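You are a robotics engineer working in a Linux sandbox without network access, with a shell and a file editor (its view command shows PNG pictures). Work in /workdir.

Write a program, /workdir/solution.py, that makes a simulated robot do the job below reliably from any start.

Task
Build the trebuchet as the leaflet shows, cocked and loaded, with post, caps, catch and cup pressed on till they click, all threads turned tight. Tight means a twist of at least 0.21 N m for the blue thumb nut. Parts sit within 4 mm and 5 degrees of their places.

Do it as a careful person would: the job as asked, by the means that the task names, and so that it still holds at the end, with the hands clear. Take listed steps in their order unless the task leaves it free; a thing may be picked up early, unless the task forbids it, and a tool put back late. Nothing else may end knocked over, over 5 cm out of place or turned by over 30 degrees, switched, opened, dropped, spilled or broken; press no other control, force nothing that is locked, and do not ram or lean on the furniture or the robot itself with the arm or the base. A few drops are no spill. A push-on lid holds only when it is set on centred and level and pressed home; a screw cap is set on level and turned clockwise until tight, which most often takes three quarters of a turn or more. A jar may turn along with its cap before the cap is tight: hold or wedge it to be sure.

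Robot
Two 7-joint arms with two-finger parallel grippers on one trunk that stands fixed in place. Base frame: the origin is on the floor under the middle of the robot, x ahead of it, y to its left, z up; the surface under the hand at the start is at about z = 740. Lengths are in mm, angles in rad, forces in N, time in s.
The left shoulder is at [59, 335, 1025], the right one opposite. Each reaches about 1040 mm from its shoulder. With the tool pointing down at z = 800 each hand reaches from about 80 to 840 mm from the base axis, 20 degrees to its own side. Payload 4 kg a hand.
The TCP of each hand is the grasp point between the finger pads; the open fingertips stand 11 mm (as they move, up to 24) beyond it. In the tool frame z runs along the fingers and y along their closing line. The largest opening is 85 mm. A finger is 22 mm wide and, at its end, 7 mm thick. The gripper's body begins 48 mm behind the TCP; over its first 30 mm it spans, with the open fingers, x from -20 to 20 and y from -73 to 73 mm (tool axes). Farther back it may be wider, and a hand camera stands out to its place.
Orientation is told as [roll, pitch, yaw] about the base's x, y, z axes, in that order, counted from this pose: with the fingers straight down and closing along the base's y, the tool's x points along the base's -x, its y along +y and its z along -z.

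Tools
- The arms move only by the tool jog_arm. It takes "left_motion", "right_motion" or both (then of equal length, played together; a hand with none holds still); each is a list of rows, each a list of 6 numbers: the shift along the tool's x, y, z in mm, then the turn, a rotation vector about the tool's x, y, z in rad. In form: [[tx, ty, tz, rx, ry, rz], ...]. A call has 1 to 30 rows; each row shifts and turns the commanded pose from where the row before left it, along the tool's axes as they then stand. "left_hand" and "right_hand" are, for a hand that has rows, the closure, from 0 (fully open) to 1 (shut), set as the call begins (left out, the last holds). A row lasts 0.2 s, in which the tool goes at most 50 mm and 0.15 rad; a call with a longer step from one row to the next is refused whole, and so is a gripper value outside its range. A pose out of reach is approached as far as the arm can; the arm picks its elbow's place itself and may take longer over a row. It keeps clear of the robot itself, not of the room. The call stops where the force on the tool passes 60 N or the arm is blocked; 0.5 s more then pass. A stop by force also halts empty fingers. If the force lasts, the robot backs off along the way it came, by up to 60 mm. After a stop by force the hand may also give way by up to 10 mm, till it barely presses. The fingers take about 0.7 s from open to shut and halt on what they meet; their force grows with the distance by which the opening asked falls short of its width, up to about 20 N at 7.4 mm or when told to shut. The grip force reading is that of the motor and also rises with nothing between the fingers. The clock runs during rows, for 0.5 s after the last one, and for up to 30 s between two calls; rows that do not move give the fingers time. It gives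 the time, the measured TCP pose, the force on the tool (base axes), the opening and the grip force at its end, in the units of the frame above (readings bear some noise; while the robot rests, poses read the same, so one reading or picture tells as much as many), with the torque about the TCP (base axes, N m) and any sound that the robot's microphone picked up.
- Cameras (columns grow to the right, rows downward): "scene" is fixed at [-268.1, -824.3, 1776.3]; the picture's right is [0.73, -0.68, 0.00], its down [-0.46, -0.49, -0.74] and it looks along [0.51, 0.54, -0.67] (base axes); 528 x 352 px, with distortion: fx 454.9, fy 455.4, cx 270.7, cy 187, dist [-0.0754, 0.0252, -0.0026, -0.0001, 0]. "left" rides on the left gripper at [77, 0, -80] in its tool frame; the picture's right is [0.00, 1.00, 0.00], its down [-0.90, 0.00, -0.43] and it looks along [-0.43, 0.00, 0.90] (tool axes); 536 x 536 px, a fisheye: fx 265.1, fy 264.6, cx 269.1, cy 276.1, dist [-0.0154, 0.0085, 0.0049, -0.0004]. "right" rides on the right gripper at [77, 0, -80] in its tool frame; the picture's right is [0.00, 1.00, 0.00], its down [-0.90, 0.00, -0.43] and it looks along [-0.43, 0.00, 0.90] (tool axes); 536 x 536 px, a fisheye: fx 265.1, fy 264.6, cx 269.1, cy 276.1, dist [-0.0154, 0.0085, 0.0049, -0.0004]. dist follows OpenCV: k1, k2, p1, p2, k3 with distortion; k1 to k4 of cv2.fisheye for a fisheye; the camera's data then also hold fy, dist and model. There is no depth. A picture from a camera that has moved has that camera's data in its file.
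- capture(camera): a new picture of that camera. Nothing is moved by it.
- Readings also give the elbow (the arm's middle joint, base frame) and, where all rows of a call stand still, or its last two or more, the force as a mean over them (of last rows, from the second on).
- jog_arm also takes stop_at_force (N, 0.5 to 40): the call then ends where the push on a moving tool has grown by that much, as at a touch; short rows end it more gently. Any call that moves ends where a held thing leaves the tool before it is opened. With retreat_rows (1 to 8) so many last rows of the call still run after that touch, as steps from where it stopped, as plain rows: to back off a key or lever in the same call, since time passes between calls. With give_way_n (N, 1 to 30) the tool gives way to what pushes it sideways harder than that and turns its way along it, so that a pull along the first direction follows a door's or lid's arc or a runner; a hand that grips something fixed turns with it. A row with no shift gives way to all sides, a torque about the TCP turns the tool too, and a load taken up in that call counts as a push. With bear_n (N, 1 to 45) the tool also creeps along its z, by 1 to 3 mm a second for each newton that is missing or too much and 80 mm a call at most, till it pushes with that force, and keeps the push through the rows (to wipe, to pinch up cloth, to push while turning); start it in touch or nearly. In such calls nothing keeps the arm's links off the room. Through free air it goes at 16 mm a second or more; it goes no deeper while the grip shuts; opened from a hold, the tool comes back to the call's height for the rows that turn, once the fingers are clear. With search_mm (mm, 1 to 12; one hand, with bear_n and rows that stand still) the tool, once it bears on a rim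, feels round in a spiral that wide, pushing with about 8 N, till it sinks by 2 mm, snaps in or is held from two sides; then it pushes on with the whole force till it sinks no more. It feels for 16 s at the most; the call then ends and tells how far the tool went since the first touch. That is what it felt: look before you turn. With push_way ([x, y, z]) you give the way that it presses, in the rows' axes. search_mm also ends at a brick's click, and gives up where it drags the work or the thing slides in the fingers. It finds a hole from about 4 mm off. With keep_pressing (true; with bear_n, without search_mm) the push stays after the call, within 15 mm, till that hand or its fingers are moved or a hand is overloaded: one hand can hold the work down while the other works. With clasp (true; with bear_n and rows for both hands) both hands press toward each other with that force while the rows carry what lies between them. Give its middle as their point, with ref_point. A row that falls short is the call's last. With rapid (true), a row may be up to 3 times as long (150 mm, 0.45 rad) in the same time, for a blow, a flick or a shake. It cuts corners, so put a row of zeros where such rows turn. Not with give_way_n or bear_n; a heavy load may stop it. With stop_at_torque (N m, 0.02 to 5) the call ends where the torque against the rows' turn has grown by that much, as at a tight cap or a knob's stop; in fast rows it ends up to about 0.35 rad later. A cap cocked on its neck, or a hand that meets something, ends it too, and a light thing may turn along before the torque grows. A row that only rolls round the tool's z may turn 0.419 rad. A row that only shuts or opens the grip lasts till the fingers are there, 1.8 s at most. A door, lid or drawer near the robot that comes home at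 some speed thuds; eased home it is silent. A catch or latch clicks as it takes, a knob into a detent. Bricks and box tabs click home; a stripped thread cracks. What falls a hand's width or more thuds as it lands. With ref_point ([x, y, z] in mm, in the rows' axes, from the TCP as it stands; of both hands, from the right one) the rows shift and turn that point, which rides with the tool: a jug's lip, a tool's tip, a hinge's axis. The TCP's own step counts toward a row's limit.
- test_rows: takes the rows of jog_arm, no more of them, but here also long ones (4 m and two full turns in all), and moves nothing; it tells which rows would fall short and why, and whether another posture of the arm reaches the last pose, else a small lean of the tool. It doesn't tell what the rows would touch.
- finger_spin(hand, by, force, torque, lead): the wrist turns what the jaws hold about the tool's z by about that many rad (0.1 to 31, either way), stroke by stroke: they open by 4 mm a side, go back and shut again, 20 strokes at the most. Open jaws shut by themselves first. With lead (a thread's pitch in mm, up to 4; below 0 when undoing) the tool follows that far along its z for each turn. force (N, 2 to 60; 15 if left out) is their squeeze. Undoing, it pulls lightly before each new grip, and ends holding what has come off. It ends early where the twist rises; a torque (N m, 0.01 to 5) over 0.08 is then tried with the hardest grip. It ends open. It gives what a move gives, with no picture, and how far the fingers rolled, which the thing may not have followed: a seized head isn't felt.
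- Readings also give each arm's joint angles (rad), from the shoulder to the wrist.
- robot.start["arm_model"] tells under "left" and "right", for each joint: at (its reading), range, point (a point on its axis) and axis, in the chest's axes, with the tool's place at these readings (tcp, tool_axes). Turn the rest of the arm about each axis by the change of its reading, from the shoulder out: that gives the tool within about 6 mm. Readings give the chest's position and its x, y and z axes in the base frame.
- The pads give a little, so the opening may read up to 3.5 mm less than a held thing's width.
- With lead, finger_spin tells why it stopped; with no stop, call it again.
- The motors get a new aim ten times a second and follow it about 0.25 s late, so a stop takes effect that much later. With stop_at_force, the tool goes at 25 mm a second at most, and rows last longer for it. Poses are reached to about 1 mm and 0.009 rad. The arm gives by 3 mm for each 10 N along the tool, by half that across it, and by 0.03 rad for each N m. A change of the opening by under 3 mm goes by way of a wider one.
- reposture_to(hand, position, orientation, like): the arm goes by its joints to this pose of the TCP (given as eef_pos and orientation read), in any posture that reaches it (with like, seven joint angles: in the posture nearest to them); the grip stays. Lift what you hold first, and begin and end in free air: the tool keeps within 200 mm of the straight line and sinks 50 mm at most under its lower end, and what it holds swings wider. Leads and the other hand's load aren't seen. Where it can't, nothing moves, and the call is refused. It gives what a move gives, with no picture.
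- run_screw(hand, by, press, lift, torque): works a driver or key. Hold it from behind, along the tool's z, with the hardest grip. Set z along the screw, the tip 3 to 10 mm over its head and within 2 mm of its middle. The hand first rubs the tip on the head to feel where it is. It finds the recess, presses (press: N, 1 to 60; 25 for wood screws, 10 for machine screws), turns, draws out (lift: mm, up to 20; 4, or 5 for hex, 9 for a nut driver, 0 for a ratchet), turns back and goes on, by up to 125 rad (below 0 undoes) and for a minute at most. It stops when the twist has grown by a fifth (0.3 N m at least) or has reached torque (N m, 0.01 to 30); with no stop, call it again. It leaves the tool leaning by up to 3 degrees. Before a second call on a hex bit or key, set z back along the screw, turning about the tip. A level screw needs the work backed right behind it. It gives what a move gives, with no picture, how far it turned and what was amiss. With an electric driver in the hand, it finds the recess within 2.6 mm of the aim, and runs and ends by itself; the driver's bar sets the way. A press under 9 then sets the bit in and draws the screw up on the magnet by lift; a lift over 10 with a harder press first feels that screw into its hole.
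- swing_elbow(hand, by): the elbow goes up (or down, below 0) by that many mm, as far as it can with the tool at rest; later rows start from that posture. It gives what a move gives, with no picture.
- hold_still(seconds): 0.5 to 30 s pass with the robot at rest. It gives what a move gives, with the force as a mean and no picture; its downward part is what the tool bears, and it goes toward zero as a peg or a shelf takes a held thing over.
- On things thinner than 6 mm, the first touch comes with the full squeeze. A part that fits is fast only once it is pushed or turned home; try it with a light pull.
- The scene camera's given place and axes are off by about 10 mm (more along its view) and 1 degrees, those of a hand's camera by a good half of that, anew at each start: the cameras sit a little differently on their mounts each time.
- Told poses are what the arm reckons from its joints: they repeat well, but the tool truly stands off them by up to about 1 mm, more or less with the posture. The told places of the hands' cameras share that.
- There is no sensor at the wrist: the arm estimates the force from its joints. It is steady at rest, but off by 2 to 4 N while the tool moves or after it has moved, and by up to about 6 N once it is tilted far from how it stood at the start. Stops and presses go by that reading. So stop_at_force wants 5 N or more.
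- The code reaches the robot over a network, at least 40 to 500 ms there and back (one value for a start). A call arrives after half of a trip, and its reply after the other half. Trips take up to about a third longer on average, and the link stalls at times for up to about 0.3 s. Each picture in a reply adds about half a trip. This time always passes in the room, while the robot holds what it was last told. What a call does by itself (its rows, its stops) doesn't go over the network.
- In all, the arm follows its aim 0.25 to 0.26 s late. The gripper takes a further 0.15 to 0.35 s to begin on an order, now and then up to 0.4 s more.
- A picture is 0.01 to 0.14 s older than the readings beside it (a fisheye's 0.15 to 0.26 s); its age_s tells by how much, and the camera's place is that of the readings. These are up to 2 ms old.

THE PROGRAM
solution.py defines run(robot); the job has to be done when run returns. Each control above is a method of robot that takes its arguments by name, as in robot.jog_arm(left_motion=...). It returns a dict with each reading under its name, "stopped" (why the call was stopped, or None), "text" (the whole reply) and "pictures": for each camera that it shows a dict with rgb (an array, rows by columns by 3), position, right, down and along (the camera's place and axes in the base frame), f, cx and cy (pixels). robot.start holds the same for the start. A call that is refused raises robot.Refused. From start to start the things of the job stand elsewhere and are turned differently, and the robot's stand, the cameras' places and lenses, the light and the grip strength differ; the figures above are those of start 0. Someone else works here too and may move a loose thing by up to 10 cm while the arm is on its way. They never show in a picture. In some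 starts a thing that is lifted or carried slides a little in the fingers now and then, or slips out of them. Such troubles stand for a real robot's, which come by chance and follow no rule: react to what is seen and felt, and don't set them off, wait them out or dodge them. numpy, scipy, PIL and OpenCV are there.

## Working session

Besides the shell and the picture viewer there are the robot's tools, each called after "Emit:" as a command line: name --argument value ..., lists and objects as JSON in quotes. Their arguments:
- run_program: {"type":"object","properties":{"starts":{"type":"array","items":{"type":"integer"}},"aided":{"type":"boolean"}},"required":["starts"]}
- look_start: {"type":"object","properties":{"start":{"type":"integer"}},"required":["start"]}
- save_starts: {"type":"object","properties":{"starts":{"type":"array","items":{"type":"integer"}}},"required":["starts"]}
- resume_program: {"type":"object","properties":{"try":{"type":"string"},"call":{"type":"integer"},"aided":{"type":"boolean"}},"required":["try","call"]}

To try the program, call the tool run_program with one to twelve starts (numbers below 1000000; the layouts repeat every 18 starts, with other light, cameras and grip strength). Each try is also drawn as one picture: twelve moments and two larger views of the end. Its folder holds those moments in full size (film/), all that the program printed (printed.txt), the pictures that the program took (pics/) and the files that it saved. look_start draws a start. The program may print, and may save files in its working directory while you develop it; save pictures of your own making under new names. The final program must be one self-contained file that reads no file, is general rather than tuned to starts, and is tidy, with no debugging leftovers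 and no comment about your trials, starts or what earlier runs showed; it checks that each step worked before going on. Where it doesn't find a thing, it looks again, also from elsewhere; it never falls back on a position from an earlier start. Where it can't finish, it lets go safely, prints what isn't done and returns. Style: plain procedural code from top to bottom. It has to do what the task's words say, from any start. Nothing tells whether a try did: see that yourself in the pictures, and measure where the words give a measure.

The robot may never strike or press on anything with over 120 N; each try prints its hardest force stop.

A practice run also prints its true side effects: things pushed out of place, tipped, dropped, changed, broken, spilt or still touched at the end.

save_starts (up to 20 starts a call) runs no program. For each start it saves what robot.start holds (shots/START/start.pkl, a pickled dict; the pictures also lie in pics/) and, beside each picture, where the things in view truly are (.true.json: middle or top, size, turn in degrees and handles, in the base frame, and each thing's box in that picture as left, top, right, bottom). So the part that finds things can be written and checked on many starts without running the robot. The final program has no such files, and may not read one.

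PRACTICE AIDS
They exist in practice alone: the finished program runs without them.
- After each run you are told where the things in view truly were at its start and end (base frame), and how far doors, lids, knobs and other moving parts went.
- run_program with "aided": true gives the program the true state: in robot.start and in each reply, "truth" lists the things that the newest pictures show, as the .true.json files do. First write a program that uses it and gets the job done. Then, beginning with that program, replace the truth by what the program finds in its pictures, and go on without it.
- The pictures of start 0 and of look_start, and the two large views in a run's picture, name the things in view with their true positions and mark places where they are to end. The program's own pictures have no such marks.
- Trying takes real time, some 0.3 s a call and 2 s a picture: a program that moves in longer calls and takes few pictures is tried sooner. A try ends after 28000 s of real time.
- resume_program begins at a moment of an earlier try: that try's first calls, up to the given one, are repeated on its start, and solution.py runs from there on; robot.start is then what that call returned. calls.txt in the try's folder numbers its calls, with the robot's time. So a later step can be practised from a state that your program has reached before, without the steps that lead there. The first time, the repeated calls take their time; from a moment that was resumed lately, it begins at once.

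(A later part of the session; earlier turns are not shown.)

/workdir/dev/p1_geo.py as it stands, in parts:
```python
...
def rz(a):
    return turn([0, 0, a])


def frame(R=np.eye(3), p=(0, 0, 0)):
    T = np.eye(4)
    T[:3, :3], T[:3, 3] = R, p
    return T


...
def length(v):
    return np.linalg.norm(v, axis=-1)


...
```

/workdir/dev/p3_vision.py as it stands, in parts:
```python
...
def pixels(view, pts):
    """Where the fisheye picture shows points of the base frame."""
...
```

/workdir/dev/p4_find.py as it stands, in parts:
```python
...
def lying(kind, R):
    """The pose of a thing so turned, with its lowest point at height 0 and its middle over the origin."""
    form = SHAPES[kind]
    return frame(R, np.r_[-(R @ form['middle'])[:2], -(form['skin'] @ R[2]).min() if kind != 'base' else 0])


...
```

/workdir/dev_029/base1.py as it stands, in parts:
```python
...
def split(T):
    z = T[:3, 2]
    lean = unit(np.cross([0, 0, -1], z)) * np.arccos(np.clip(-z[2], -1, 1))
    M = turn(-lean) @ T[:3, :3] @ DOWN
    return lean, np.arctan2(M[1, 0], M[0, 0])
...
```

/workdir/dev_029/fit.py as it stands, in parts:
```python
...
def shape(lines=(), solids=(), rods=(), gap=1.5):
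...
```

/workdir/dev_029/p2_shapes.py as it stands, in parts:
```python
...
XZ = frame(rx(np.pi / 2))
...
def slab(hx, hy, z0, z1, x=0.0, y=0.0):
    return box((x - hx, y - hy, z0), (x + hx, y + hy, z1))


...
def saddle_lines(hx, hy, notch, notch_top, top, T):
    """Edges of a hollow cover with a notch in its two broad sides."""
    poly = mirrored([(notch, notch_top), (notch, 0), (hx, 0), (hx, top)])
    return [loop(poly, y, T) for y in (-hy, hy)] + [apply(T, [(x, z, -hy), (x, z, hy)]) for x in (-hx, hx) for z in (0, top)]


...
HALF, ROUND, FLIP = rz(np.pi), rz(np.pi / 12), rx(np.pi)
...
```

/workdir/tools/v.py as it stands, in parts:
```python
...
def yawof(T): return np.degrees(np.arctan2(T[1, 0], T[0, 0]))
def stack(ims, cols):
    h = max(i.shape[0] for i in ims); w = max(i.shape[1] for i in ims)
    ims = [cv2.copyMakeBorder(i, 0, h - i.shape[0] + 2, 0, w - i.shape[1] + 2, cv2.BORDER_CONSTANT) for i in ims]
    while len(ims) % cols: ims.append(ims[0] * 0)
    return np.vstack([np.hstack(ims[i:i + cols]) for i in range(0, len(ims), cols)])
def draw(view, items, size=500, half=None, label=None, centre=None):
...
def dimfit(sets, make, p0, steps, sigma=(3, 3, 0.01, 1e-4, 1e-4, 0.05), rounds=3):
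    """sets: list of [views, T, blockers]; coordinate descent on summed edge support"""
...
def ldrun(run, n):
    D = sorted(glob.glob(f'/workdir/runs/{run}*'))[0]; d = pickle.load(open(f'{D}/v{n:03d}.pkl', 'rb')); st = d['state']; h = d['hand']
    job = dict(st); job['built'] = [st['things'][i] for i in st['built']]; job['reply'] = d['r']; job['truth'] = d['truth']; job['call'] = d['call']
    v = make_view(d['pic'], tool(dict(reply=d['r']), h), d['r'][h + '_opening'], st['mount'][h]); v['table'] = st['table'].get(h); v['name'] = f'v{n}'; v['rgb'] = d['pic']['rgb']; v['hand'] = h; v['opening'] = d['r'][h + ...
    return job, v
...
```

```bash
cd /workdir; grep -n "^def put" -A 26 dev/p7_job.py; cat tools/v.py; cat tools/pr.sh tools/odd.sh tools/mkres.py dev/resume.py; ls runs | tail -30
```

```text
329:def put(job, part, plan, step=None):
330-    """Carries the held part to its goal, lowers it and lets it go. False if it doesn't get there."""
331-    hand, width, skin = plan['hand'], plan['width'], SHAPES[part['kind']]['skin']
332-    entry = max(0, -headroom(terrain(job, part), np.c_[skin, np.zeros(len(skin))], plan['goal'])[1])
333-    if not (travel(job, hand, shift(z=entry + 24) @ plan['goal'] @ part['grip'], part=part) and arrived(job, hand)):
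334-        return False
335-    job['heard'] = ''
336-    for tries in range(4):
337-        seated = line_up(job, part, plan, step, entry + 12)
338-        if seated is None:
339-            return False
340-        slid = max(0, (seated - plan['goal'] @ part['grip'])[2, 3])
341-        move(job, hand, shift(z=-slid - 2) @ aimed(job, hand, seated), 2.5, stop_at_force=6)
342-        if not holds(job, hand, width):
343-            return False
344-        high = press_in(job, hand, seated, max(2.5, entry - 3 - slid), step and part['kind'] in CLICKS, step and tries > 0)
345-        if 'snap' in job['heard'] or high < 2.5 or high + slid < (entry - 3) / (1 if tries else 3):
346-            part['T'] = shift(z=max(high, 0)) @ plan['goal']
347-            let_go(job, hand, width + TO_LEAVE)
348-            return True
349-        rise(job, hand, max(entry + 16 - high, 6), 4)
350-    return False
351-
352-
353-def set_down(job):
354-    """Lowers what a hand still holds till it touches something, and lets it go there."""
355-    if job['held']:
import sys, pickle, time, glob, os
for _p in sorted(glob.glob('/workdir/dev/p[1-9]_*.py')): exec(compile(open(_p).read(), _p, 'exec'))
np.set_printoptions(precision=2, suppress=True, linewidth=170)
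def ld(path, mount=None):
    d = pickle.load(open(path, 'rb')); h = d['hand']
    v = make_view(d['pic'], tool(dict(reply=d['r']), h), d['r'][h + '_opening'], MOUNT if mount is None else mount[h]); v['name'] = os.path.basename(path)[:-4]; v['rgb'] = d['pic']['rgb']; v['hand'] = h; v['opening'] = d['r'][h + '_opening']; return v
def survey_set(s):
    D = glob.glob(f'/workdir/runs/006_start{s}')[0]
    return [ld(f'{D}/{h}{n}.pkl') for h in 'lr' for n in 's01234'], pickle.load(open(D + '/truth.pkl', 'rb'))
def pose(x, y, z, deg=0): return frame(rz(np.radians(deg)), (x, y, z))
def yawof(T): return np.degrees(np.arctan2(T[1, 0], T[0, 0]))
def stack(ims, cols):
    h = max(i.shape[0] for i in ims); w = max(i.shape[1] for i in ims)
    ims = [cv2.copyMakeBorder(i, 0, h - i.shape[0] + 2, 0, w - i.shape[1] + 2, cv2.BORDER_CONSTANT) for i in ims]
    while len(ims) % cols: ims.append(ims[0] * 0)
    return np.vstack([np.hstack(ims[i:i + cols]) for i in range(0, len(ims), cols)])
def draw(view, items, size=500, half=None, label=None, centre=None):
    U, W = [np.zeros((0, 2))], [np.zeros(0)]
    for form, T, oth in items:
        pts, slope, off, w = measure(view, form, T, list(oth) + (view['fingers'] if len(form['solids']) > 1 or form['radius'] > 3 else []), 1.5); U.append(pixels(view, pts)); W.append((np.abs(off) < 0.75) * w)
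    U = np.vstack(U); W = np.concatenate(W)
    c = np.array(centre) if centre is not None else (np.round((U.min(0) + U.max(0)) / 2).astype(int) if len(U) and half != 268 else np.array([268, 268]))
    h = half or (int((U.max(0) - U.min(0)).max() / 2 + 12) if len(U) else 268); s = size / 2 / h
    im = cv2.copyMakeBorder(view['soft'][..., ::-1], 400, 400, 400, 400, cv2.BORDER_CONSTANT)[400 + c[1] - h:400 + c[1] + h, 400 + c[0] - h:400 + c[0] + h]
    im = cv2.resize((255 * (im.clip(0, 255) / 255.) ** 0.75).astype(np.uint8), (size, size), interpolation=cv2.INTER_CUBIC)
    for u, w in zip(U, W):
        q = (u - c + h + 0.5) * s - 0.5; cv2.circle(im, (int(q[0] * 8), int(q[1] * 8)), 6, (0, 255, 0) if w > 0.4 else (0, 0, 255), -1, cv2.LINE_AA, 3)
    im = im[::-1, ::-1].copy(); cv2.putText(im, label or view.get('name', ''), (5, 18), 0, 0.55, (0, 255, 255), 2); return im
KIND = {'ballast block': ('block', 15), 'tower frame': ('tower', 80), 'cross tie': ('tie', 4.5), 'throwing arm': ('arm', 26.5), 'counterweight disc': ('disc', 4.5), 'contest ball': ('ball', 26), 'bearing cap': ('cap', 7.4), 'catch post': ('post', 77.3), 'arm catch': ('catch', 14.3), 'blue thumb nut': ('nut', 7), 'throwing cup': ('cup', 14), 'trebuchet base': ('base', 19.4)}
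def true_things(truth):
    out = []
    for t in truth:
        k, hh = KIND[t['name']]; z = t['centre'][2] - hh
        out.append((k, pose(*t['centre'][:2], 740 if abs(z - 740) < 2 else z, t['yaw'])))
    return out
PAL = np.array([(40,0,60),(200,150,110),(170,170,170),(30,30,30),(60,130,100),(200,240,255),(70,130,190),(0,220,0),(255,0,200),(0,0,255),(0,130,255),(0,255,255),(255,0,0)], np.uint8)
def cal_set(s):
    V, truth = survey_set(s); cal = pickle.load(open('/workdir/dev/cal6.pkl', 'rb'))
    for h in ('left', 'right'):
        W = [v for v in V if v['hand'] == h]
        for v in W: v['cam'] = v['tool'] @ cal[s][0][h]
        t = table_colour(W)
        for v in W: v['table'] = t
    return V, truth, cal[s][1]
def survey2(s):
    D = sorted(glob.glob(f'/workdir/runs/02[4-9]_start{s}'))[0]
    return [ld(f'{D}/{h}{n}.pkl') for h in 'lr' for n in 's0123456'], pickle.load(open(D + '/truth.pkl', 'rb'))
def showm(m): return np.r_[m[:3, 3] - MOUNT[:3, 3], np.degrees(rotvec(m[:3, :3] @ MOUNT[:3, :3].T))]
def calset(s):
    V, truth = survey2(s); B = [T for k, T in true_things(truth) if k == 'base'][0]
    for h in ('left', 'right'):
        W = [v for v in V if v['hand'] == h]; m, base, q = calibrate(W, B); t = table_colour(W)
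        for v in W: v['table'] = t
    return V, truth, base
def dimfit(sets, make, p0, steps, sigma=(3, 3, 0.01, 1e-4, 1e-4, 0.05), rounds=3):
    """sets: list of [views, T, blockers]; coordinate descent on summed edge support"""
    p = dict(p0)
    def score(p):
        form = make(**p); tot = n = 0
        for views, T, bl in sets:
            for v in views:
                _, _, off, w = measure(v, form, T, bl + v['fingers'], 2.0); tot += (w * np.exp(-(off / 0.6) ** 2)).sum(); n += len(w)
        return tot / n
    for r in range(rounds):
        for S in sets: S[1], q = fit(S[0], make(**p), S[1], sigma, S[2])
        for k in steps:
            c = [(score(dict(p, **{k: p[k] + d * steps[k] / (1 + r)})), d) for d in (-3, -2, -1, 0, 1, 2, 3)]
            p[k] += max(c)[1] * steps[k] / (1 + r)
        print(round(max(c)[0], 3), {k: round(x, 1) for k, x in p.items()})
    return p
def anyset(s):
    if glob.glob(f'/workdir/runs/024_start{s}'): return calset(s)
    return cal_set(s)
def ldrun(run, n):
    D = sorted(glob.glob(f'/workdir/runs/{run}*'))[0]; d = pickle.load(open(f'{D}/v{n:03d}.pkl', 'rb')); st = d['state']; h = d['hand']
    job = dict(st); job['built'] = [st['things'][i] for i in st['built']]; job['reply'] = d['r']; job['truth'] = d['truth']; job['call'] = d['call']
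    v = make_view(d['pic'], tool(dict(reply=d['r']), h), d['r'][h + '_opening'], st['mount'][h]); v['table'] = st['table'].get(h); v['name'] = f'v{n}'; v['rgb'] = d['pic']['rgb']; v['hand'] = h; v['opening'] = d['r'][h + '_opening']
    return job, v
def terr(job, kind, T):
    c = apply(T, SHAPES[kind]['middle']); tr = [t for t in job['truth'] if KIND.get(t['name'], ('',))[0] == kind]
    return c - min(tr, key=lambda t: length(t['centre'] - c))['centre'] if tr else None
def held(job, v):
    c = [t for t in job['things'] if 'grip' in t and not any(t is b for b in job['built'])]
    return c[0] if len(c) == 1 else min(c, key=lambda t: abs(len(t['kind'])))
#!/bin/bash
# pr.sh [run dir pattern] : compact print
d=$(ls -d /workdir/runs/*${1}* | tail -1); sed 's/  */ /g; s/\[ /[/g; s/ \]/]/g; s/-0\. /0 /g; s/\. / /g; s/\.\]/]/g' $(ls $d/log.txt 2>/dev/null || echo $d/printed.txt) | cut -c1-${2:-170}
#!/bin/bash
# odd.sh pattern : only the unusual lines of runs
for d in /workdir/runs/*${1}*; do echo "== $(basename $d)"; sed 's/  */ /g; s/\[ /[/g; s/ \]/]/g; s/-0\. /0 /g; s/\. / /g; s/\.\]/]/g' $(ls $d/log.txt 2>/dev/null || echo $d/printed.txt) | python3 -c "
import sys, re
L = sys.stdin.read().split('\n'); kind = ''
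for l in L:
    m = re.search(r'TAKE (\w+)', l)
    if m: kind = m.group(1)
    odd = re.search(r'TRUTH|RELAY|NOT TAKEN|PUT|SEEK|BACK_OFF|PUSH_HOME|SET_DOWN|False|NOFIT|Trace|Error|File|search_mm|pop|thud|left the|short|block(ed)\b|Not done|real |crack|reposture|Warn|REVIEW|DROP', l)
    m = re.search(r'judge \w+ (\d+) \d+ q([\d.]+)', l)
    if m and (float(m.group(2)) < 0.45 and not re.search('rest|ring|leaflet|base|arm 10|rack', l) or m.group(1) == '2' and 'base' not in l): odd = True
    m = re.search(r'inhand s([\d.]+) \[(.*?)\] \[(.*?)\]', l)
    if m and (float(m.group(1)) < 0.5 or max(abs(float(x)) for x in (m.group(2) + ' ' + m.group(3)).split()) > 2.4): odd = True
    m = re.search(r'down \w+ \[(.*?)\]', l)
    if m and max(abs(float(x)) for x in m.group(1).split()) > 3: odd = True
    m = re.search(r'cost([\d.]+)', l)
    if m and float(m.group(1)) > 6: odd = True
    if odd: print((l if kind in l else l + ' <' + kind)[:${2:-150}])
"; done
# mkres.py RUN VIEW : writes dev/resume.py that restores the state dumped with that view
import sys, glob, pickle, base64, zlib
D = sorted(glob.glob(f'/workdir/runs/{sys.argv[1]}*'))[0]; d = pickle.load(open(f'{D}/v{int(sys.argv[2]):03d}.pkl', 'rb'))
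open('/workdir/dev/resume.py', 'w').write(f'''
import base64, zlib
_ST = pickle.loads(zlib.decompress(base64.b64decode({base64.b64encode(zlib.compress(pickle.dumps(d['state']))).decode()!r})))
def survey(job):
    _N['job'] = job; _N['look'] = 200
    for k in ('things', 'mount', 'table', 'hull', 'failed'): job[k] = _ST[k]
    job['built'] = [job['things'][i] for i in _ST['built']]
    return True
@_wrap('build')
def _(g, job, step):
    return True if [i for i, s in enumerate(STEPS) if s is step][0] < len(job['built']) else g(job, step)
''')
print(d['call'], len(d['state']['built']))

import base64, zlib
_ST = pickle.loads(zlib.decompress(base64.b64decode('eJy9mQ08VOnbxwcz6WVaNKlVXnrxR+lt/5SK5h5MSSMrNayXMBhmMozGTEgxKVGNsgwZs4SQzfa+rVLNPbIihNLLYhGKFhnltVKeM9Tus8//mZEez57PZ+bzOde57vv+3d9z3fd1nXO46MQKTdTosZ9vwJvCptEDfIP4O/kG0lO0Hz3Am89De1KCqHyewg4+b04Axz8wdIW7F5NFXeHPYbDpFBaLEsrnYd1ZVC9mQBCbxfFi8xP4PMyoJ5+nHOA95pLAJ6Gi+JYKnvxovj3fgKRAQpPQh/m06TyMNzs0kCptpOizln8kZuy6Ek/BjG9ra7tlBDlG/0goNt/ziCWX54YNfVVFhzlE7QvKqB5AvxDR8bKSICqMsPtpPvUAoYs63PhoRALZ72eEWVTT4bHNaI+THUR8uvM2PUy9tTikdV6yQgNRFPjBWFzSRBA9kHwgvx2RgFEMC6IJKLlHD+AjMnjK3lQ2k8MKQmbFQVjR0DxlBpXiw6Cy+bQptGk0rHS2tK/+Ptc5iPptmgsr9n6QgNXTtkWtKkgAkb9wLI81PxTtK8HSw/1iCEIPymHEDlcfnzvq9477pHUwq0OUj/vG9nmjmTgER8u6VVuDv3bpRMg3Tzrw1sa9CBsJCNRpFiTqfJ562vw/VaNZFC+/cSSfLrSanzDAAeu2qNQ2I0NlbF2yfbkdFsQVxu/fqXyQ0Fn9i9QO//AMuRuP+GVmcc2n4gfxFrUtjnUnWISV83VNTXoG8HE4i6ApHlg4UKM+KtmnOOTSjM8E/t8kY9jMYCprHM2ygqQoUqnOLTxSZpA0D63yDTd4D2UFydnGlYcEgs/XzEP7suiBfHlSn+Q3xm8flsCz94ZhjbkzMEwKa+akpYF0ailt7t7X4LiTWakaxQkEXPNXlkp41LsnknlrJ0RV15bOK6iFwZmZXkan0mAY7tFs8aAr1KkUV9kj/RnUuOXgBZ6fJXUy0Hq6z7q305YrE60N2c0Ok/FGJtr8S6ETQkszlqeykDkjdwhRUbd8q5PVD1Rg515LbBUYAjtFVZ935g0gw1EjsFVIBaW7rj0bREZvtMmcrVNlA1Gqv2d6qNTA716bic+3G0JW+h4hs8wGkucLdZGghaUFi33qV06IKjqQGTTetiALqlqsIOMXT9mbGjYKfeaSg6fMTc3+6smDkwc1c1lRdO8ZMrhpEP6zFNqpjdaxEQ7eALUvlhKoVQIT4xMXfUDsbVPj8ufkkGGEwiphXK4+RG3uEZTrdsJjP3u3BK/Xhz5+37A/IO20am5w3yCzesi4nuy+iDIRqEoUlv8XMn2c0NhU4C2b6a+Vt37Yf85OJtOTXeSD1EW8SWJqktFjw3jWDdyvuNMi3mwF8YuvEfdeqgbpPs7dSWvXir0OlEefjNoDH/R70I69l8C5VrfOv/RPRtLVpsGWq1w4vBPVGnuxGvR0ox19ZwpgdHxAp2JLN3x60nhWSbTRhAKVRR03UMt83dFRh1JgUu3KywREzlH77erk/mpRc9qsB9nTDhNSVf8ltYPDlXiM1K+EZ/sbw7sTr1T/R23+Bk1xw76BmdYpnaJ/i+fnuatVidT0x/LXqcfPVbATTwZIccJgjCNZkdy7vBMZovz2ygoWgQXPt0/bX797A37jfY2zjbRIwvUxO/jkN7tYqT6VqIsf3GYb39cTKl5zwgE67t8gIsbWW3kp6Io+SXGvCko7rD1hyUpenMBxFCfmNaS3I0pO83RN1s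AgaBdT0RR4o0OkV2hFKEk/TBiRnFmN2MH67Bejfj8sDIPB726KTJMq4jvRDLEoUW3xI9iB5ymame7uvYFXzegbhbz5VmTN3C/IuF4UthftC1dbHFNB7g72+DuVLHk72Ib+Xs0RnclabXGRQ+K+dx6gdTnutRjpPXdjSflKYThApT3WKBU+hvdUml3810jATXcj4XGVANj73MGSbFIBUF2VU5fdw4qF21TOKa2tAH4XbpgsfRcGjF4Iq8AaCeR+c+D57mHLz1L5ZxxQxosDWUwFuj618qqYIhDTtE9OFbMxNXjOiNVkMXVZaun6xmU9yOMca5fu/lG/Wq/IKLOF6Vd+VJcoFsBp5E6y7rAELNXZu+yomRlULllQlOJ3CqKGOOX6xwYAs8C2/mfkXPuhX6OXuy3MGs5IWYwUMKgnsU0PXqz9h5iuVuBUyCtf0D9cLVWSU75sDSycRKahedS8VYMSuCJlYKrjQTbIV9U2jhecAQSPWqtE1VfwEqj+NQjHBq+c9DKeIqN/3/EWs77VC6K46EaK8iN48OkABic8A52Vhxr7lTyhljO9ioj0x91CmVqzZsOEmLLp1HGYfmKp4T7K9k+m01bClzjkkUzhwxjLj2zBJ6YOOZjXqewt4t0fWQaPscV/Yspu3SgeiY6ZJKaGqt+3dLRL4ANNN4PMKDa4uy+l+3r8FYDafpHsEP4KkHUOaS9HhQOorSKeg8Sr0DTl55ybaQA1fapN3Y42qGt32X3v4SuwzKMYb7/2FCg7fe3ItmdInDYXnwz5zfT/iem8/8H03Jyvr+f6ymZ67K5+7TbRZoIsps/p5ZPIdH3fzRzps5/N1bdOcbtsoAfafIUX5CDVSdTD4g23wZbOHzf529vBPKObbt8jZYFHbNMf07qTIer22cVmoBDs2/2yIPkMB1Ys7DclS5Jhe0/SEzZSVjx1SbAnBkxs7Qdwxite8l85cVqF1YBea3af3N4NwiUdfl9bu4p4aopLfgcRBPLjUTs0k4z5VSkvEqqqp4rqtWIOZNzbI7a//duzo+lCUbqXvgs5MhJ/YXhkNK8uLNL4cfoX5FVPBnPcp29Z+1VnxZ3CcprsvPqbW0EoN9uRIGu/cnd+MImPW7PNV81sy6qG26YvoQ6/B0Ct8OAWnbZuiHr+zBh8Z0yomNFSVkzaDWc4qoR2IKNrOpwYEnQ4A1RPq9C5vQqGXStciW3rBv5XalX8gliAN521+gHS34t7gZijS1ZPJA7+T1SVLQuS/Ciyqf7+3KfKQkyTWa0UVO+YxOctLraM0oOo8GjTDvOxsAK29bgjMTgmQHHZJxIi70LfDZtNiqEVOFtEXiZBRn+BJ6YaLg4EKLuse322FTC/ZagqZSYTtjTcKcboBYKOeqdMJFvABXeatA3vmE+EKtqbHuT1hVD1/N4UK8gJ1cCAEOMLWd/KDNVl6aezk6MmK7UmZQQvpCIqNE7FE3aEaMGF1ocwG1tjIIqQd2NdSwKMPfx2hW7YQuj0amHjMDK6lofyO4GpK0BdZNTr2T+C9i6XEg1aY8CaX7GCBnPE7nNV2RPpj8DW3JV7dd0/BdUlsk0u1Nkve1bLg0oV6vGS1WMnCWrCV3va6hAVun16rcVABUiC1S9VuIYAVKnolEpCCbAO/Z1Yc34eGJqVjS9HRu/fWrixDLsfoDYPbghb1Ajb7vfMNHINgVPAnfmkmfsBTTPFIEca+fbrrqw7+49BFQ9I5EItOmcsF+pdrefJyfcmK1LtcrFX1BAVJvkDS9ia84DO0llGjk3HAUocbKbTHQv1TM+3nIvQB21vWy+0IKOvMcmNb8pCku/Xz0yTE+rgnsoTm/oaj0Mzx8E63BkOOIun+Pd9QJZ/t20vKJgYVBY9wHccqBUXs99JsyG7Mo07cG4BLLXgZ1NDakRXcTbW/CWHCHNCZl9E7CD6wpjf+Z+cCmdza/DNWhZPL1OCxSsqtBSLgmvwj39k6uRza0TZU9+PZteyyuDw/om82qYiOYBDZ7ClHzJIaiRVkhKi8ivSTBKGNIU0nTSDhCXNIs0m4RA/fyYngM0f/drBoPqw5b6oVc1zMM/tPQD0j1oOxTztgjqMx2vU4+vhrllHb+xdtYOQicXcPo7orWy7Kn7I2wMWCfq2vsdGAlf3GubibDXCzgiFJUsa9sDB+OSLg0g7fqrgXfTTLmD0bSOjw54s/pz58TAsui9Nvs67ed/OQDdEQe0ddMX9/V1Qb3H+gfa19TCiyhNXx9tOsMH5ucYgOtMM57031DgEE4czXf69aTd8Lfat83yDFq8zOm4lCDSB9zVex+HX1cMFpuWsrv4ugMq67HH6wI7P0snhYdgUTwZVinaXlgIK9Z+ClZATHE/Rx/ivbz60uf/bFx/sxeUJFjWoKxYOOTUW0s536c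rqcJcRcgVpoR3JtDi6V2DhtvymxZgcNI0jfVH0H42mIz/F6E8N7XDx3xENVPoKNV+ZEO8G61vWty8gZp3mW74mYojBpQ8slxa/tDTfm2fZ+6TO8quvSyzQ4vuWP2UbFlldfmi5wO12Uf8mHDE7uqrIxs+YWPLqQtHoPZviQ6EzqN5/stjJH53BTj6Hp0Sh+8th9NdN/T71lH1S6AtYoLGJHpD6DP6NeTqb8Mn+0Q/87fqCfTIWT89YP3FxMq7//abK4P6XyOtj9TX0/Vhf3zw+w2WftSveeSRHT1pfbx+rrwH+Y30d0vDMOVg9FV8+0zpXWl9fVg/hdqUL8Rd1XsCkv+pr+C9ht8S27MhnieRwVvwXBz8pCw==')))
def survey(job):
    _N['job'] = job; _N['look'] = 200
    for k in ('things', 'mount', 'table', 'hull', 'failed'): job[k] = _ST[k]
    job['built'] = [job['things'][i] for i in _ST['built']]
    return True
@_wrap('build')
def _(g, job, step):
    return True if [i for i, s in enumerate(STEPS) if s is step][0] < len(job['built']) else g(job, step)
026_start19
027_start19
028_start0
028_start23
028_start24
028_start33
029_start37
029_start38
029_start39
029_start40
029_start43
029_start44
029_start45
029_start46
029_start47
029_start48
029_start49
029_start50
030_start36
030_start37
030_start41
030_start42
030_start44
030_start45
030_start47
030_start48
030_start50
030_start51
030_start52
030_start53
```

```bash
cd /workdir; d=$(ls -d runs/030*52*); echo $d; grep -n "" $d/log.txt | awk -F: '$1>215' | cut -c1-190 | head -130
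```

```text
runs/030_start52
216:[986s c476 v91]   press 8 {'search_mm': 3} [-0.2 -3.1 -0.1] F [-0.1  1.3  9.7]
217:[988s c477 v91]   press 13 {} [ 0.4 -0.9 -0.4] F [-1.1  1.7 12.9]
218:[990s c480 v92]   inhand s0.61 [-0.1  0.1  0.1] [-0.3 -0.2  0. ] err[0.4 0.1 0.4] tilt179
219:[994s c482 v92]   down TOUCH [-0.1 -0.3 10.8] r0.4 F [-0.7 -0.5  2.8]
220:[996s c483 v92]   press 8 {} [ 0.8 -0.1 -0.1] F [ 0.  -0.6  8.4]
221:[1012s c484 v92]    > jog_arm {'bear_n': 8, 'search_mm': 3} the left tool went since the first touch: [3.3, 2.0, -0.2]
222:[1012s c484 v92]   press 8 {'search_mm': 3} [ 3.2  1.9 -0.6] F [ 0.4  2.3 10.3]
223:[1014s c485 v92]   press 13 {} [ 0.3 -1.5  0.3] F [ 1.3  1.8 12.5]
224:[1015s c486 v92] PUT False
225:[1024s c490 v93]   inhand s0.62 [-0.   0.2  0.2] [ 0.  -0.3  0.3] err[-0.1  0.7  0.2] tilt178
226:[1028s c492 v93]   down TOUCH [ 0.   0.1 -0.2] r0.2 F [ 1.9 -1.2  3.6]
227:[1052s c506 v96]   judge base 3 10 q0.21 [566.1 -41.9 740. ] y-92 t0.0 
228:[1052s c506 v96] SEEK_BASE None
229:[1052s c506 v96] TAKE cap left cost4.4 w14.5 tips[0.  0.  6.1] [738.5 245.7 771.7] y45 t2.4 
230:[1060s c509 v97]   judge cap 1 1 q0.71 [737.8 246.1 741.3] y-135 t2.4 
231:[1065s c511 v97]   down free [ 0.2  0.3 -0.2] r0.4 F [-0.6 -0.3  2.2]
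232:[1071s c516 v98]   taken 14.8 [ 0.2  0.  -0.6]
233:[1078s c519 v99]   inhand s0.54 [-0.1 -0.  14.1] [5.  0.4 1. ] err[ -2.    0.6 -12.7] tilt177
234:[1078s c519 v99]   seat [ 1.5  0.7 -0. ]
235:[1082s c521 v99]   down TOUCH [ 0.1 -0.4 -2.2] r0.3 F [ 1.4 -1.2  2.2]
236:[1084s c522 v99]   press 8 {} [ 0.4 -0.1 -0.5] F [ 0.5 -0.7  8.3]
237:[1085s c523 v99]   press 13 {} [ 0.6 -0.7 -0.2] F [-1.2 -0.2 13. ]
238:[1087s c524 v99]   press 17 {} [ 0.2 -0.5 -0.2] F [ 0.1 -0.8 16.1]
239:[1092s c529 v100]   seat [-0.1 -1.9 -0. ]
240:[1092s c529 v100]   judge cap 1 1 q0.18 [530.6   8.8 905. ] y-97 t0.5 err[ -5.4   2.8 -10.6] tilt179
241:[1098s c532 v101]   judge cap 2 1 q0.27 [529.8   3.6 905. ] y-95 t0.5 err[ -6.2  -2.4 -10.6] tilt179
242:[1098s c532 v101]   judge cap 2 13 q0.37 [529.3   7.8 903.6] y-92 t25.9 err[ -3.5   1.4 -12.7] tilt179
243:[1098s c532 v101] IS_SEATED True
244:[1104s c534 v101]   press 10 {} [-0.3 -0.1 -0.3] F [ 0.7 -0.2  9.7]
245:[1105s c535 v101]   press 20 {} [ 1.8 -0.4 -0.7] F [-0.1  0.4 19.2]
246:[1107s c536 v101]   press 30 {} [ 1.2 -1.4 -3.4] F [ 1.6 -0.8 26.2]
247:[1108s c537 v101] PUSH_HOME None
248:[1109s c539 v102]   judge cap 1 1 q0.00 [536.1   5.1 905. ] y-92 t0.7 err[  2.1  -2.9 -50.6] tilt156
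249:[1114s c540 v102]    > jog_arm {'left_hand': 0.0023474178403756207} heard: thud
250:[1115s c542 v103]   judge cap 2 1 q0.00 [535.5   5.2 905. ] y-93 t0.7 err[-68.5  -0.8  -0.6]
251:[1115s c542 v103]   judge cap 2 13 q0.00 [533.9   7.3 898. ] y-85 t13.7 err[-70.5   3.   -7.8]
252:[1115s c542 v103] IS_SEATED False
253:[1135s c553 v106]   judge cap 3 10 q0.56 [ 584.1 -111.3  768.6] y133 t1.3 err[ 1.  -0.1 -0.8] tilt180
254:[1135s c553 v106] SEEK None
255:[1167s c566 v109]   judge cap 3 10 q0.56 [ 584.  -109.9  747.4] y134 t9.7 err[ 0.8 -0.1 -7.3] tilt180
256:[1167s c566 v109] SEEK None
257:[1192s c577 v112]   judge cap 3 10 q0.63 [ 583.6 -109.5  746.7] y134 t11.1 err[ 0.6  0.  -8. ] tilt180
258:[1192s c577 v112] SEEK None
259:[1218s c588 v115]   judge cap 3 10 q0.58 [ 584.6 -110.3  746.8] y135 t8.2 err[ 1.2 -0.3 -7.8] tilt180
260:[1218s c588 v115] SEEK None
261:[1243s c599 v118]   judge cap 3 10 q0.58 [ 583.9 -112.4  762.1] y135 t8.0 err[ 0.9 -0.4 -7.2] tilt180
262:[1243s c599 v118] SEEK None
263:[1267s c610 v121]   judge cap 3 10 q0.56 [ 584.1 -110.2  747.5] y134 t9.1 err[ 0.9 -0.3 -7.2] tilt180
264:[1267s c610 v121] SEEK None
265:[1293s c621 v124]   judge cap 3 10 q0.59 [ 584.2 -112.8  763.5] y134 t16.4 err[ 0.3  0.  -5.6] tilt180
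266:[1293s c621 v124] SEEK None
267:[1320s c632 v127]   judge cap 3 10 q0.61 [ 583.6 -112.5  761.5] y134 t9.1 err[ 0.6 -0.3 -7.8] tilt180
268:[1320s c632 v127] SEEK None
269:[1342s c643 v130]   judge cap 3 10 q0.62 [ 583.7 -112.4  762.4] y135 t8.2 err[ 0.7 -0.4 -6.9] tilt180
270:[1342s c643 v130] SEEK None
271:[1366s c654 v133]   judge cap 3 10 q0.60 [ 584.4 -109.9  747.7] y133 t10.0 err[ 1.  -0.1 -7. ] tilt180
272:[1366s c654 v133] SEEK None
273:[1375s c656 v133] real built 10
```

```bash
cd /workdir; d=runs/030_start52; grep -n "" $d/log.txt | awk -F: '$1>128 && $1<=200' | sed 's/  */ /g' | cut -c1-170
```

```text
129:[583s c304 v62] PUT False
130:[604s c318 v65] judge cap 3 10 q0.78 [737.5 247.5 739.5] y45 t2.1 err[-0.5 0.3 -0.1] tilt180
131:[604s c318 v65] SEEK None
132:[604s c318 v65] TAKE cap left cost3.8 w14.5 tips[0. 0. 6.1] [737.5 246.4 770.1] y-135 t2.1 
133:[616s c322 v66] judge cap 1 1 q0.81 [737.5 247.9 739.7] y46 t3.0 err[-0.5 0.5 0.1] tilt180
134:[620s c324 v66] down free [ 0.2 -0.2 -0.4] r0.3 F [ 2.9 -0.3 2.4]
135:[626s c329 v67] taken 14.4 [0.1 0. 1. ]
136:[632s c332 v68] inhand s0.72 [-0. 0.4 -0.1] [ 0.3 0.3 -0.7] err[0. 0.4 0.6] tilt179
137:[632s c332 v68] base [0.7 1.5] err[-0.1 0.8 2.1]
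138:[636s c334 v68] down TOUCH [ 0.2 -0.3 10.7] r0.3 F [ 0.7 -1.9 2.1]
139:[638s c335 v68] press 8 {} [-0.1 0.1 -0.2] F [ 1.2 -1.3 7. ]
140:[639s c336 v68] press 13 {} [ 0.5 -0.1 -0.2] F [-1.1 -1.3 13. ]
141:[642s c339 v69] inhand s0.75 [-0.1 0.4 0.1] [ 0.2 0.3 -0.5] err[0.1 0.6 0. ] tilt179
142:[646s c341 v69] down TOUCH [ 1. 0.6 10.3] r0.2 F [ 0.3 -1.4 4.6]
143:[647s c342 v69] press 8 {} [-0.3 0.1 -0.2] F [ 2.1 -1.8 7.1]
144:[664s c343 v69] > jog_arm {'bear_n': 8, 'search_mm': 3} the left tool went since the first touch: [0.2, -3.5, -0.1]
145:[664s c343 v69] press 8 {'search_mm': 3} [ 0.1 -3.7 -0.1] F [ 0.3 1.1 10. ]
146:[665s c344 v69] press 13 {} [-0.4 -0.6 0.1] F [ 0.5 1.3 11.9]
147:[668s c347 v70] inhand s0.79 [-0. 0.4 0. ] [ 0.3 0.2 -0.6] err[-0.3 0.7 0.2] tilt179
148:[672s c349 v70] down TOUCH [0.1 0.4 9.4] r0.2 F [ 0.7 -1.5 3. ]
149:[673s c350 v70] press 8 {} [ 0.3 -0.2 -0.2] F [ 0.6 -1.4 7. ]
150:[690s c351 v70] > jog_arm {'bear_n': 8, 'search_mm': 3} the left tool went since the first touch: [-0.1, -2.9, -0.1]
151:[690s c351 v70] press 8 {'search_mm': 3} [-0.2 -3. -0.1] F [2.6 0.6 9.9]
152:[691s c352 v70] press 13 {} [ 0.2 -0.7 -0.1] F [ 1.6 1.6 14.5]
153:[694s c355 v71] inhand s0.70 [ 0.2 0. -0.9] [-0.4 -0.2 -0.2] err[0.1 0.4 0.2] tilt180
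154:[697s c357 v71] down TOUCH [ 0.1 0.3 10.4] r0.3 F [ 0.1 -1.1 2.8]
155:[699s c358 v71] press 8 {} [-0.2 -0.1 -0.3] F [0.3 0.3 6.7]
156:[715s c359 v71] > jog_arm {'bear_n': 8, 'search_mm': 3} the left tool went since the first touch: [-0.2, -3.1, -0.1]
157:[715s c359 v71] press 8 {'search_mm': 3} [-0.6 -3.2 -0.1] F [0.8 0.9 8.4]
158:[717s c360 v71] press 13 {} [ 1.4 -0.7 0.1] F [ 0. 0.6 13.9]
159:[718s c361 v71] PUT False
160:[725s c364 v72] inhand s0.74 [ 0.2 0.3 -1.1] [ 0.1 -0.2 -0.2] err[-0.4 0.8 0.4] tilt178
161:[729s c366 v72] down free [0.2 0.5 0.3] r0.3 F [ 0.4 -1.3 6.3]
162:[750s c380 v75] judge base 3 10 q0.21 [566.1 -41.9 740. ] y-92 t0.0 err[-0.9 0.1 2.1]
163:[750s c380 v75] SEEK_BASE None
164:[750s c380 v75] TAKE cap left cost4.2 w34.5 tips[0. 0. 1.9] [737.7 246.5 766.1] y-44 t2.4 
165:[762s c383 v76] judge cap 1 1 q0.71 [737.3 247.1 741. ] y-134 t2.1 err[-0.6 -0.1 1.4] tilt180
166:[766s c385 v76] down free [-0.1 -0.1 -1.2] r0.1 F [ 0. -1.5 2.3]
167:[772s c390 v77] taken 34.4 [0. 0. 0.5]
168:[779s c393 v78] inhand s0.60 [-0.1 -0. 0. ] [-0.8 0. -0.2] err[-0.2 0.3 0.6] tilt178
169:[782s c395 v78] down TOUCH [ 0.2 -0.3 10.9] r0.5 F [-0.6 -0.8 2.9]
170:[784s c396 v78] press 8 {} [ 0.1 -0.1 -0.4] F [-1.1 0.9 7.5]
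171:[785s c397 v78] press 13 {} [1.2 0. 0.1] F [-0.4 1.4 13.7]
172:[788s c400 v79] inhand s0.63 [-0.1 0.1 -0.1] [-0.8 0.2 -0.1] err[-0.4 0.2 0.5] tilt178
173:[792s c402 v79] down TOUCH [ 0.3 -0. 11. ] r0.3 F [0.2 0.1 1.6]
174:[793s c403 v79] press 8 {} [ 0.1 0.1 -0.3] F [-0.7 -0.8 7.5]
175:[810s c404 v79] > jog_arm {'bear_n': 8, 'search_mm': 3} the left tool went since the first touch: [2.7, 1.9, -0.1]
176:[810s c404 v79] press 8 {'search_mm': 3} [ 2.8 1.8 -0.1] F [ 0.3 1.8 12.2]
177:[811s c405 v79] press 13 {} [-0.1 -1.2 -0.1] F [-1.1 1.5 12. ]
178:[814s c408 v80] inhand s0.53 [-0.1 0.1 -0. ] [-0.5 0.1 -0. ] err[0. 0.3 0.8] tilt178
179:[814s c408 v80] seat [-0.2 2. -0. ]
180:[818s c410 v80] down TOUCH [ 0.3 -0.3 11. ] r0.2 F [-1.5 -1.6 3.2]
181:[819s c411 v80] press 8 {} [-0.3 0. -0.3] F [ 1.8 -0.1 7.3]
182:[836s c412 v80] > jog_arm {'bear_n': 8, 'search_mm': 3} the left tool went since the first touch: [0.0, -3.5, -0.1]
183:[836s c412 v80] press 8 {'search_mm': 3} [ 0.1 -3.7 0. ] F [-0.4 1.4 9.6]
184:[837s c413 v80] press 13 {} [ 0.2 -0.8 -0.2] F [-1.3 0.7 12.8]
185:[840s c416 v81] inhand s0.62 [-0.1 0.1 0. ] [-0.5 0.1 0.1] err[-0.1 0.1 0.5] tilt178
186:[842s c419 v82] inhand s0.60 [-0.1 0.1 0.1] [-0.5 0. 0.1] err[ 0.1 -0.4 0.8] tilt178
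187:[846s c421 v82] down TOUCH [ 0.4 -0.5 11.1] r0.3 F [ 0.5 -0.9 4. ]
188:[848s c422 v82] press 8 {} [ 0.5 0.1 -0.2] F [0.6 0.8 7.3]
189:[864s c423 v82] > jog_arm {'bear_n': 8, 'search_mm': 3} the left tool went since the first touch: [1.1, -2.7, -0.2]
190:[864s c423 v82] press 8 {'search_mm': 3} [ 1. -2.9 -0.5] F [ 1. 2.4 10.3]
191:[866s c424 v82] press 13 {} [-0.3 -0.9 0.2] F [-0.9 0.2 13. ]
192:[867s c425 v82] PUT False
193:[874s c428 v83] inhand s0.61 [-0.2 0.2 0.3] [0.1 0.1 0.1] err[-0.7 0.1 0.8] tilt179
194:[878s c430 v83] down free [ 0. -0.1 -0. ] r0.4 F [ 1.1 -0.8 3.8]
195:[902s c444 v86] judge base 3 10 q0.20 [566.3 -41.6 740. ] y-92 t0.0 
196:[902s c444 v86] SEEK_BASE None
197:[902s c444 v86] TAKE cap left cost4.2 w34.5 tips[0. 0. 1.9] [737.8 246.3 766.1] y-44 t2.3 
198:[912s c447 v87] judge cap 1 1 q0.74 [737.6 246.7 741.1] y-134 t2.4 
199:[916s c449 v87] down free [ 0.2 -0.6 0.1] r0.3 F [ 1.2 -0.1 2.8]
200:[922s c454 v88] taken 34.4 [0.3 0. 0. ]
```

```bash
cd /workdir; grep -n "TAKE ca\|taken\|judge ca" runs/030_start52/log.txt | cut -c1-150 | sed -n 1,60p | grep -v "^$" | tail -42 | head -24
cat > tmp/a.py <<'E'
exec(open('tools/v.py').read())
ims=[]
for n in (56,57,60,61,63,64,65,66,67,76,77,68):
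    job,v=ldrun('030_start52',n)
    tr=[t for t in job['truth'] if t['name']=='bearing cap']
    if not tr: continue
    t=min(tr,key=lambda t:length(t['centre']-v['tool'][:3,3]))
    c=pixels(v,np.array(t['centre'],float)).round().astype(int)
    d=length(t['centre']-v['cam'][:3,3])
    ims.append(draw(v,[],size=330,half=int(265*32/d),centre=c,label=f"v{n} tilt{t['tilt']}"))
cv2.imwrite('tmp/a.png',stack(ims,4))
E
python3 tmp/a.py
```

```text
100:[458s c234 v49]   taken 6.0 [-0.3  0.   0.3]
103:[482s c249 v52]   judge catch 3 10 q0.78 [447.8 370.5 740.9] y146 t1.9 err[-0.6 -0.6  1.1]
105:[482s c249 v52] TAKE catch left cost2.0 w5.6 tips[ 0.   1.  18.1] [449.4 374.6 782.7] y-124 t13.7 
106:[493s c253 v53]   judge catch 1 1 q0.78 [447.3 371.5 740.9] y146 t4.2 err[-1.1 -0.5  1.2]
108:[503s c260 v54]   taken 6.0 [2. 0. 0.]
113:[524s c272 v56]   judge catch 1 1 q0.54 [ 562.4 -137.5  900. ] y-92 t0.2 err[-0.6 -0.6  0.3]
115:[524s c272 v56] TAKE cap left cost3.5 w34.5 tips[0.  0.  1.9] [431.7 245.6 765.2] y-164 t0.0 
116:[533s c275 v57]   judge cap 1 1 q0.80 [431.9 245.9 740. ] y106 t0.0 err[-0.1 -0.1  0.4]
118:[543s c282 v58]   taken 34.4 [0.1 0.  0.8]
122:[562s c293 v60]   judge cap 1 1 q0.86 [603.1   6.1 905. ] y-93 t0.1 err[-0.9  0.1 -0.6]
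124:[562s c293 v60] TAKE cap left cost4.2 w14.5 tips[-5.8  0.   5.8] [794.7 268.1 769.5] y-156 t15.0 
125:[571s c296 v61]   judge cap 1 1 q0.79 [805.1 273.7 740. ] y25 t0.0 err[-0.9  0.7  0.4]
127:[581s c303 v62]   taken 14.8 [0.3 0.  0.1]
130:[604s c318 v65]   judge cap 3 10 q0.78 [737.5 247.5 739.5] y45 t2.1 err[-0.5  0.3 -0.1] tilt180
132:[604s c318 v65] TAKE cap left cost3.8 w14.5 tips[0.  0.  6.1] [737.5 246.4 770.1] y-135 t2.1 
133:[616s c322 v66]   judge cap 1 1 q0.81 [737.5 247.9 739.7] y46 t3.0 err[-0.5  0.5  0.1] tilt180
135:[626s c329 v67]   taken 14.4 [0.1 0.  1. ]
164:[750s c380 v75] TAKE cap left cost4.2 w34.5 tips[0.  0.  1.9] [737.7 246.5 766.1] y-44 t2.4 
165:[762s c383 v76]   judge cap 1 1 q0.71 [737.3 247.1 741. ] y-134 t2.1 err[-0.6 -0.1  1.4] tilt180
167:[772s c390 v77]   taken 34.4 [0.  0.  0.5]
197:[902s c444 v86] TAKE cap left cost4.2 w34.5 tips[0.  0.  1.9] [737.8 246.3 766.1] y-44 t2.3 
198:[912s c447 v87]   judge cap 1 1 q0.74 [737.6 246.7 741.1] y-134 t2.4 
200:[922s c454 v88]   taken 34.4 [0.3 0.  0. ]
229:[1052s c506 v96] TAKE cap left cost4.4 w14.5 tips[0.  0.  6.1] [738.5 245.7 771.7] y45 t2.4 
```

View /workdir/tmp/a.png

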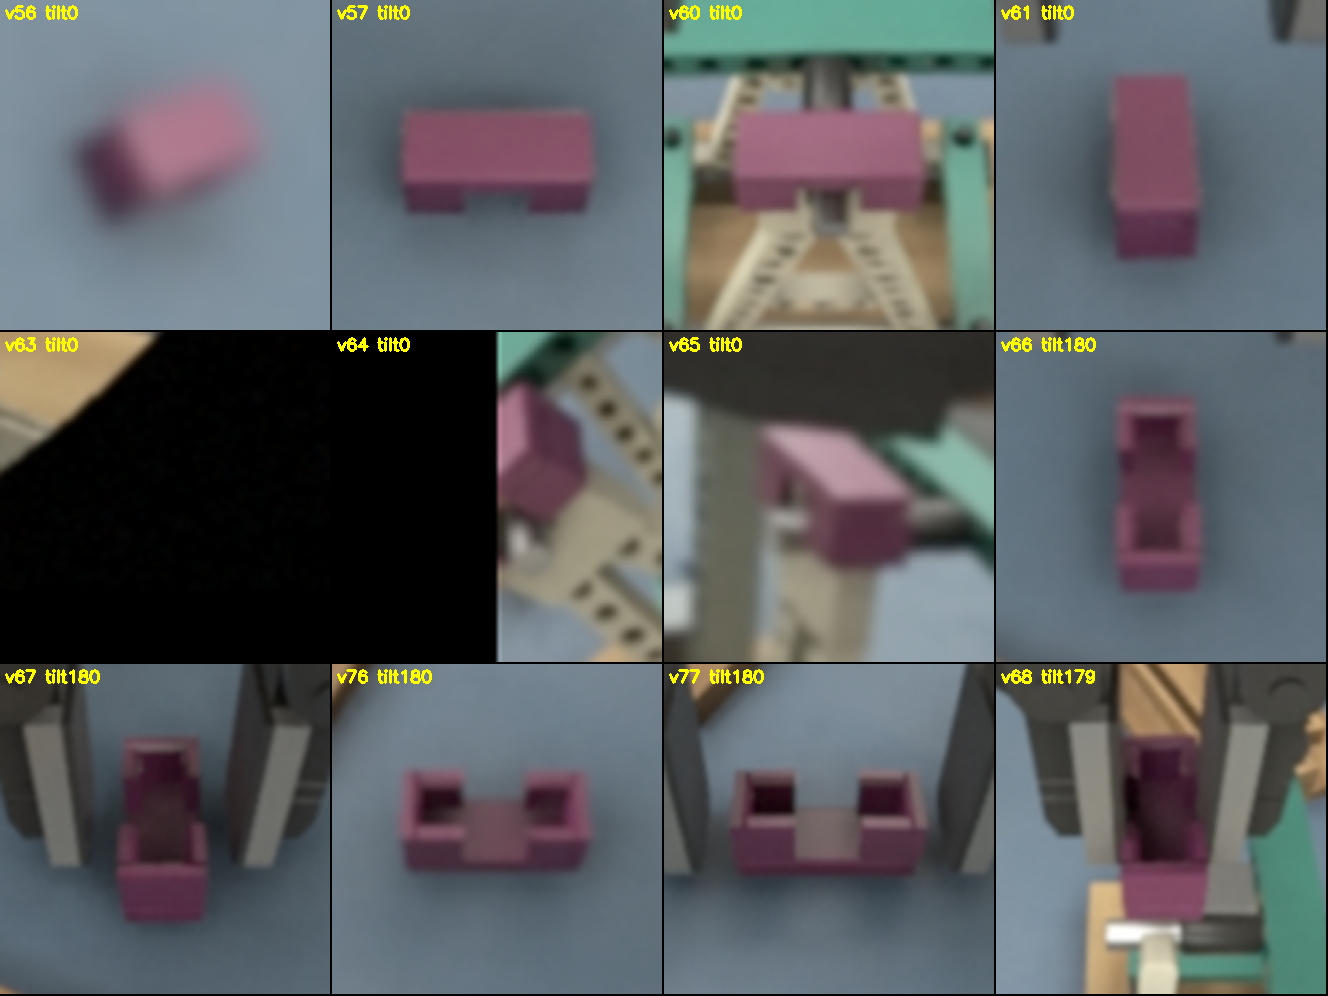

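```bash
cd /workdir
cat > tmp/a.py <<'E'
exec(open('tools/v.py').read())
def make(ix=14.4,iy=4.5,notch=6):
    rim=[np.array([(s*notch,-7.1,0),(s*notch,-iy,0),(s*ix,-iy,0),(s*ix,iy,0),(s*notch,iy,0),(s*notch,7.1,0)]) for s in (-1,1)]
    return shape(saddle_lines(17.2, 7.1, notch, 10.9, 14.8, XZ)+rim, [slab(17.2, 7.1, 0, 14.8)])
sets=[]
for ns in ((66,67),(76,77),(87,88)):
    V=[ldrun('030_start52',n) for n in ns]; job=V[0][0]
    T=[t for t in job['things'] if t['kind']=='cap' and t['T'][2,3]<800][0]['T']
    T=frame(rz(np.radians(yawof(T))),(T[0,3],T[1,3],740))@lying('cap',FLIP)
    sets.append([[v for _,v in V],T,[]])
p=dimfit(sets,make,dict(ix=14.4,iy=4.5,notch=6),dict(ix=.2,iy=.2,notch=.2))
cv2.imwrite('tmp/a.png',stack([draw(v,[(make(**p),T,[])],size=400) for vs,T,_ in sets[:2] for v in vs],4))
E
python3 tmp/a.py
for d in runs/028* runs/029* runs/030*; do f=$(ls $d/log.txt 2>/dev/null || echo $d/printed.txt); python3 - $f <<'E'
import sys,re
k='';out=[]
for l in open(sys.argv[1]):
    m=re.search(r'TAKE (\w+)',l)
    if m:k=m.group(1)
    if 'left the tool' in l: out.append(k+':OUT')
    m=re.search(r'inhand s([\d.]+) \[(.*?)\] \[(.*?)\]',l)
    if m:
        d=[float(x) for x in m.group(2).split()]; r=[float(x) for x in m.group(3).split()]
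        if max(map(abs,d))>2.8 or max(map(abs,r))>5: out.append(f'{k}:{max(map(abs,d)):.0f}mm/{max(map(abs,r)):.0f}deg')
print(sys.argv[1].split('/')[1],' '.join(out))
E
done
```

```text
0.52 {'ix': 15.0, 'iy': 4.7, 'notch': 6.0}
0.53 {'ix': 15.3, 'iy': 4.8, 'notch': 5.9}
0.531 {'ix': 15.2, 'iy': 4.9, 'notch': 6.0}
028_start0 post:OUT
028_start23 post:9mm/2deg post:8mm/1deg
028_start24 
028_start33 
029_start37 tie:4mm/1deg tie:3mm/3deg catch:4mm/4deg disc:3mm/1deg
029_start38 
029_start39 
029_start40 
029_start43 tower:14mm/0deg
029_start44 tower:4mm/0deg tower:4mm/0deg tower:11mm/1deg tie:3mm/7deg tie:3mm/7deg tie:3mm/7deg tie:4mm/13deg tie:4mm/13deg tie:6mm/2deg tie:3mm/2deg tie:6mm/2deg tie:7mm/2deg tie:OUT tie:3mm/2deg tie:4mm/1deg
029_start45 tower:8mm/0deg tower:7mm/0deg
029_start46 cap:OUT
029_start47 block:3mm/2deg block:3mm/5deg
029_start48 block:10mm/1deg block:10mm/1deg block:10mm/1deg block:9mm/1deg block:9mm/1deg block:4mm/1deg block:OUT
029_start49 tower:7mm/1deg tower:7mm/1deg nut:2mm/6deg
029_start50 
030_start36 
030_start37 
030_start41 catch:3mm/10deg
030_start42 block:4mm/1deg nut:1mm/14deg
030_start44 ball:3mm/6deg
030_start45 
030_start47 
030_start48 block:3mm/1deg catch:3mm/0deg
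030_start50 cap:1mm/6deg
030_start51 block:5mm/2deg nut:1mm/6deg
030_start52 catch:OUT cap:OUT cap:14mm/5deg
030_start53 block:8mm/0deg
```

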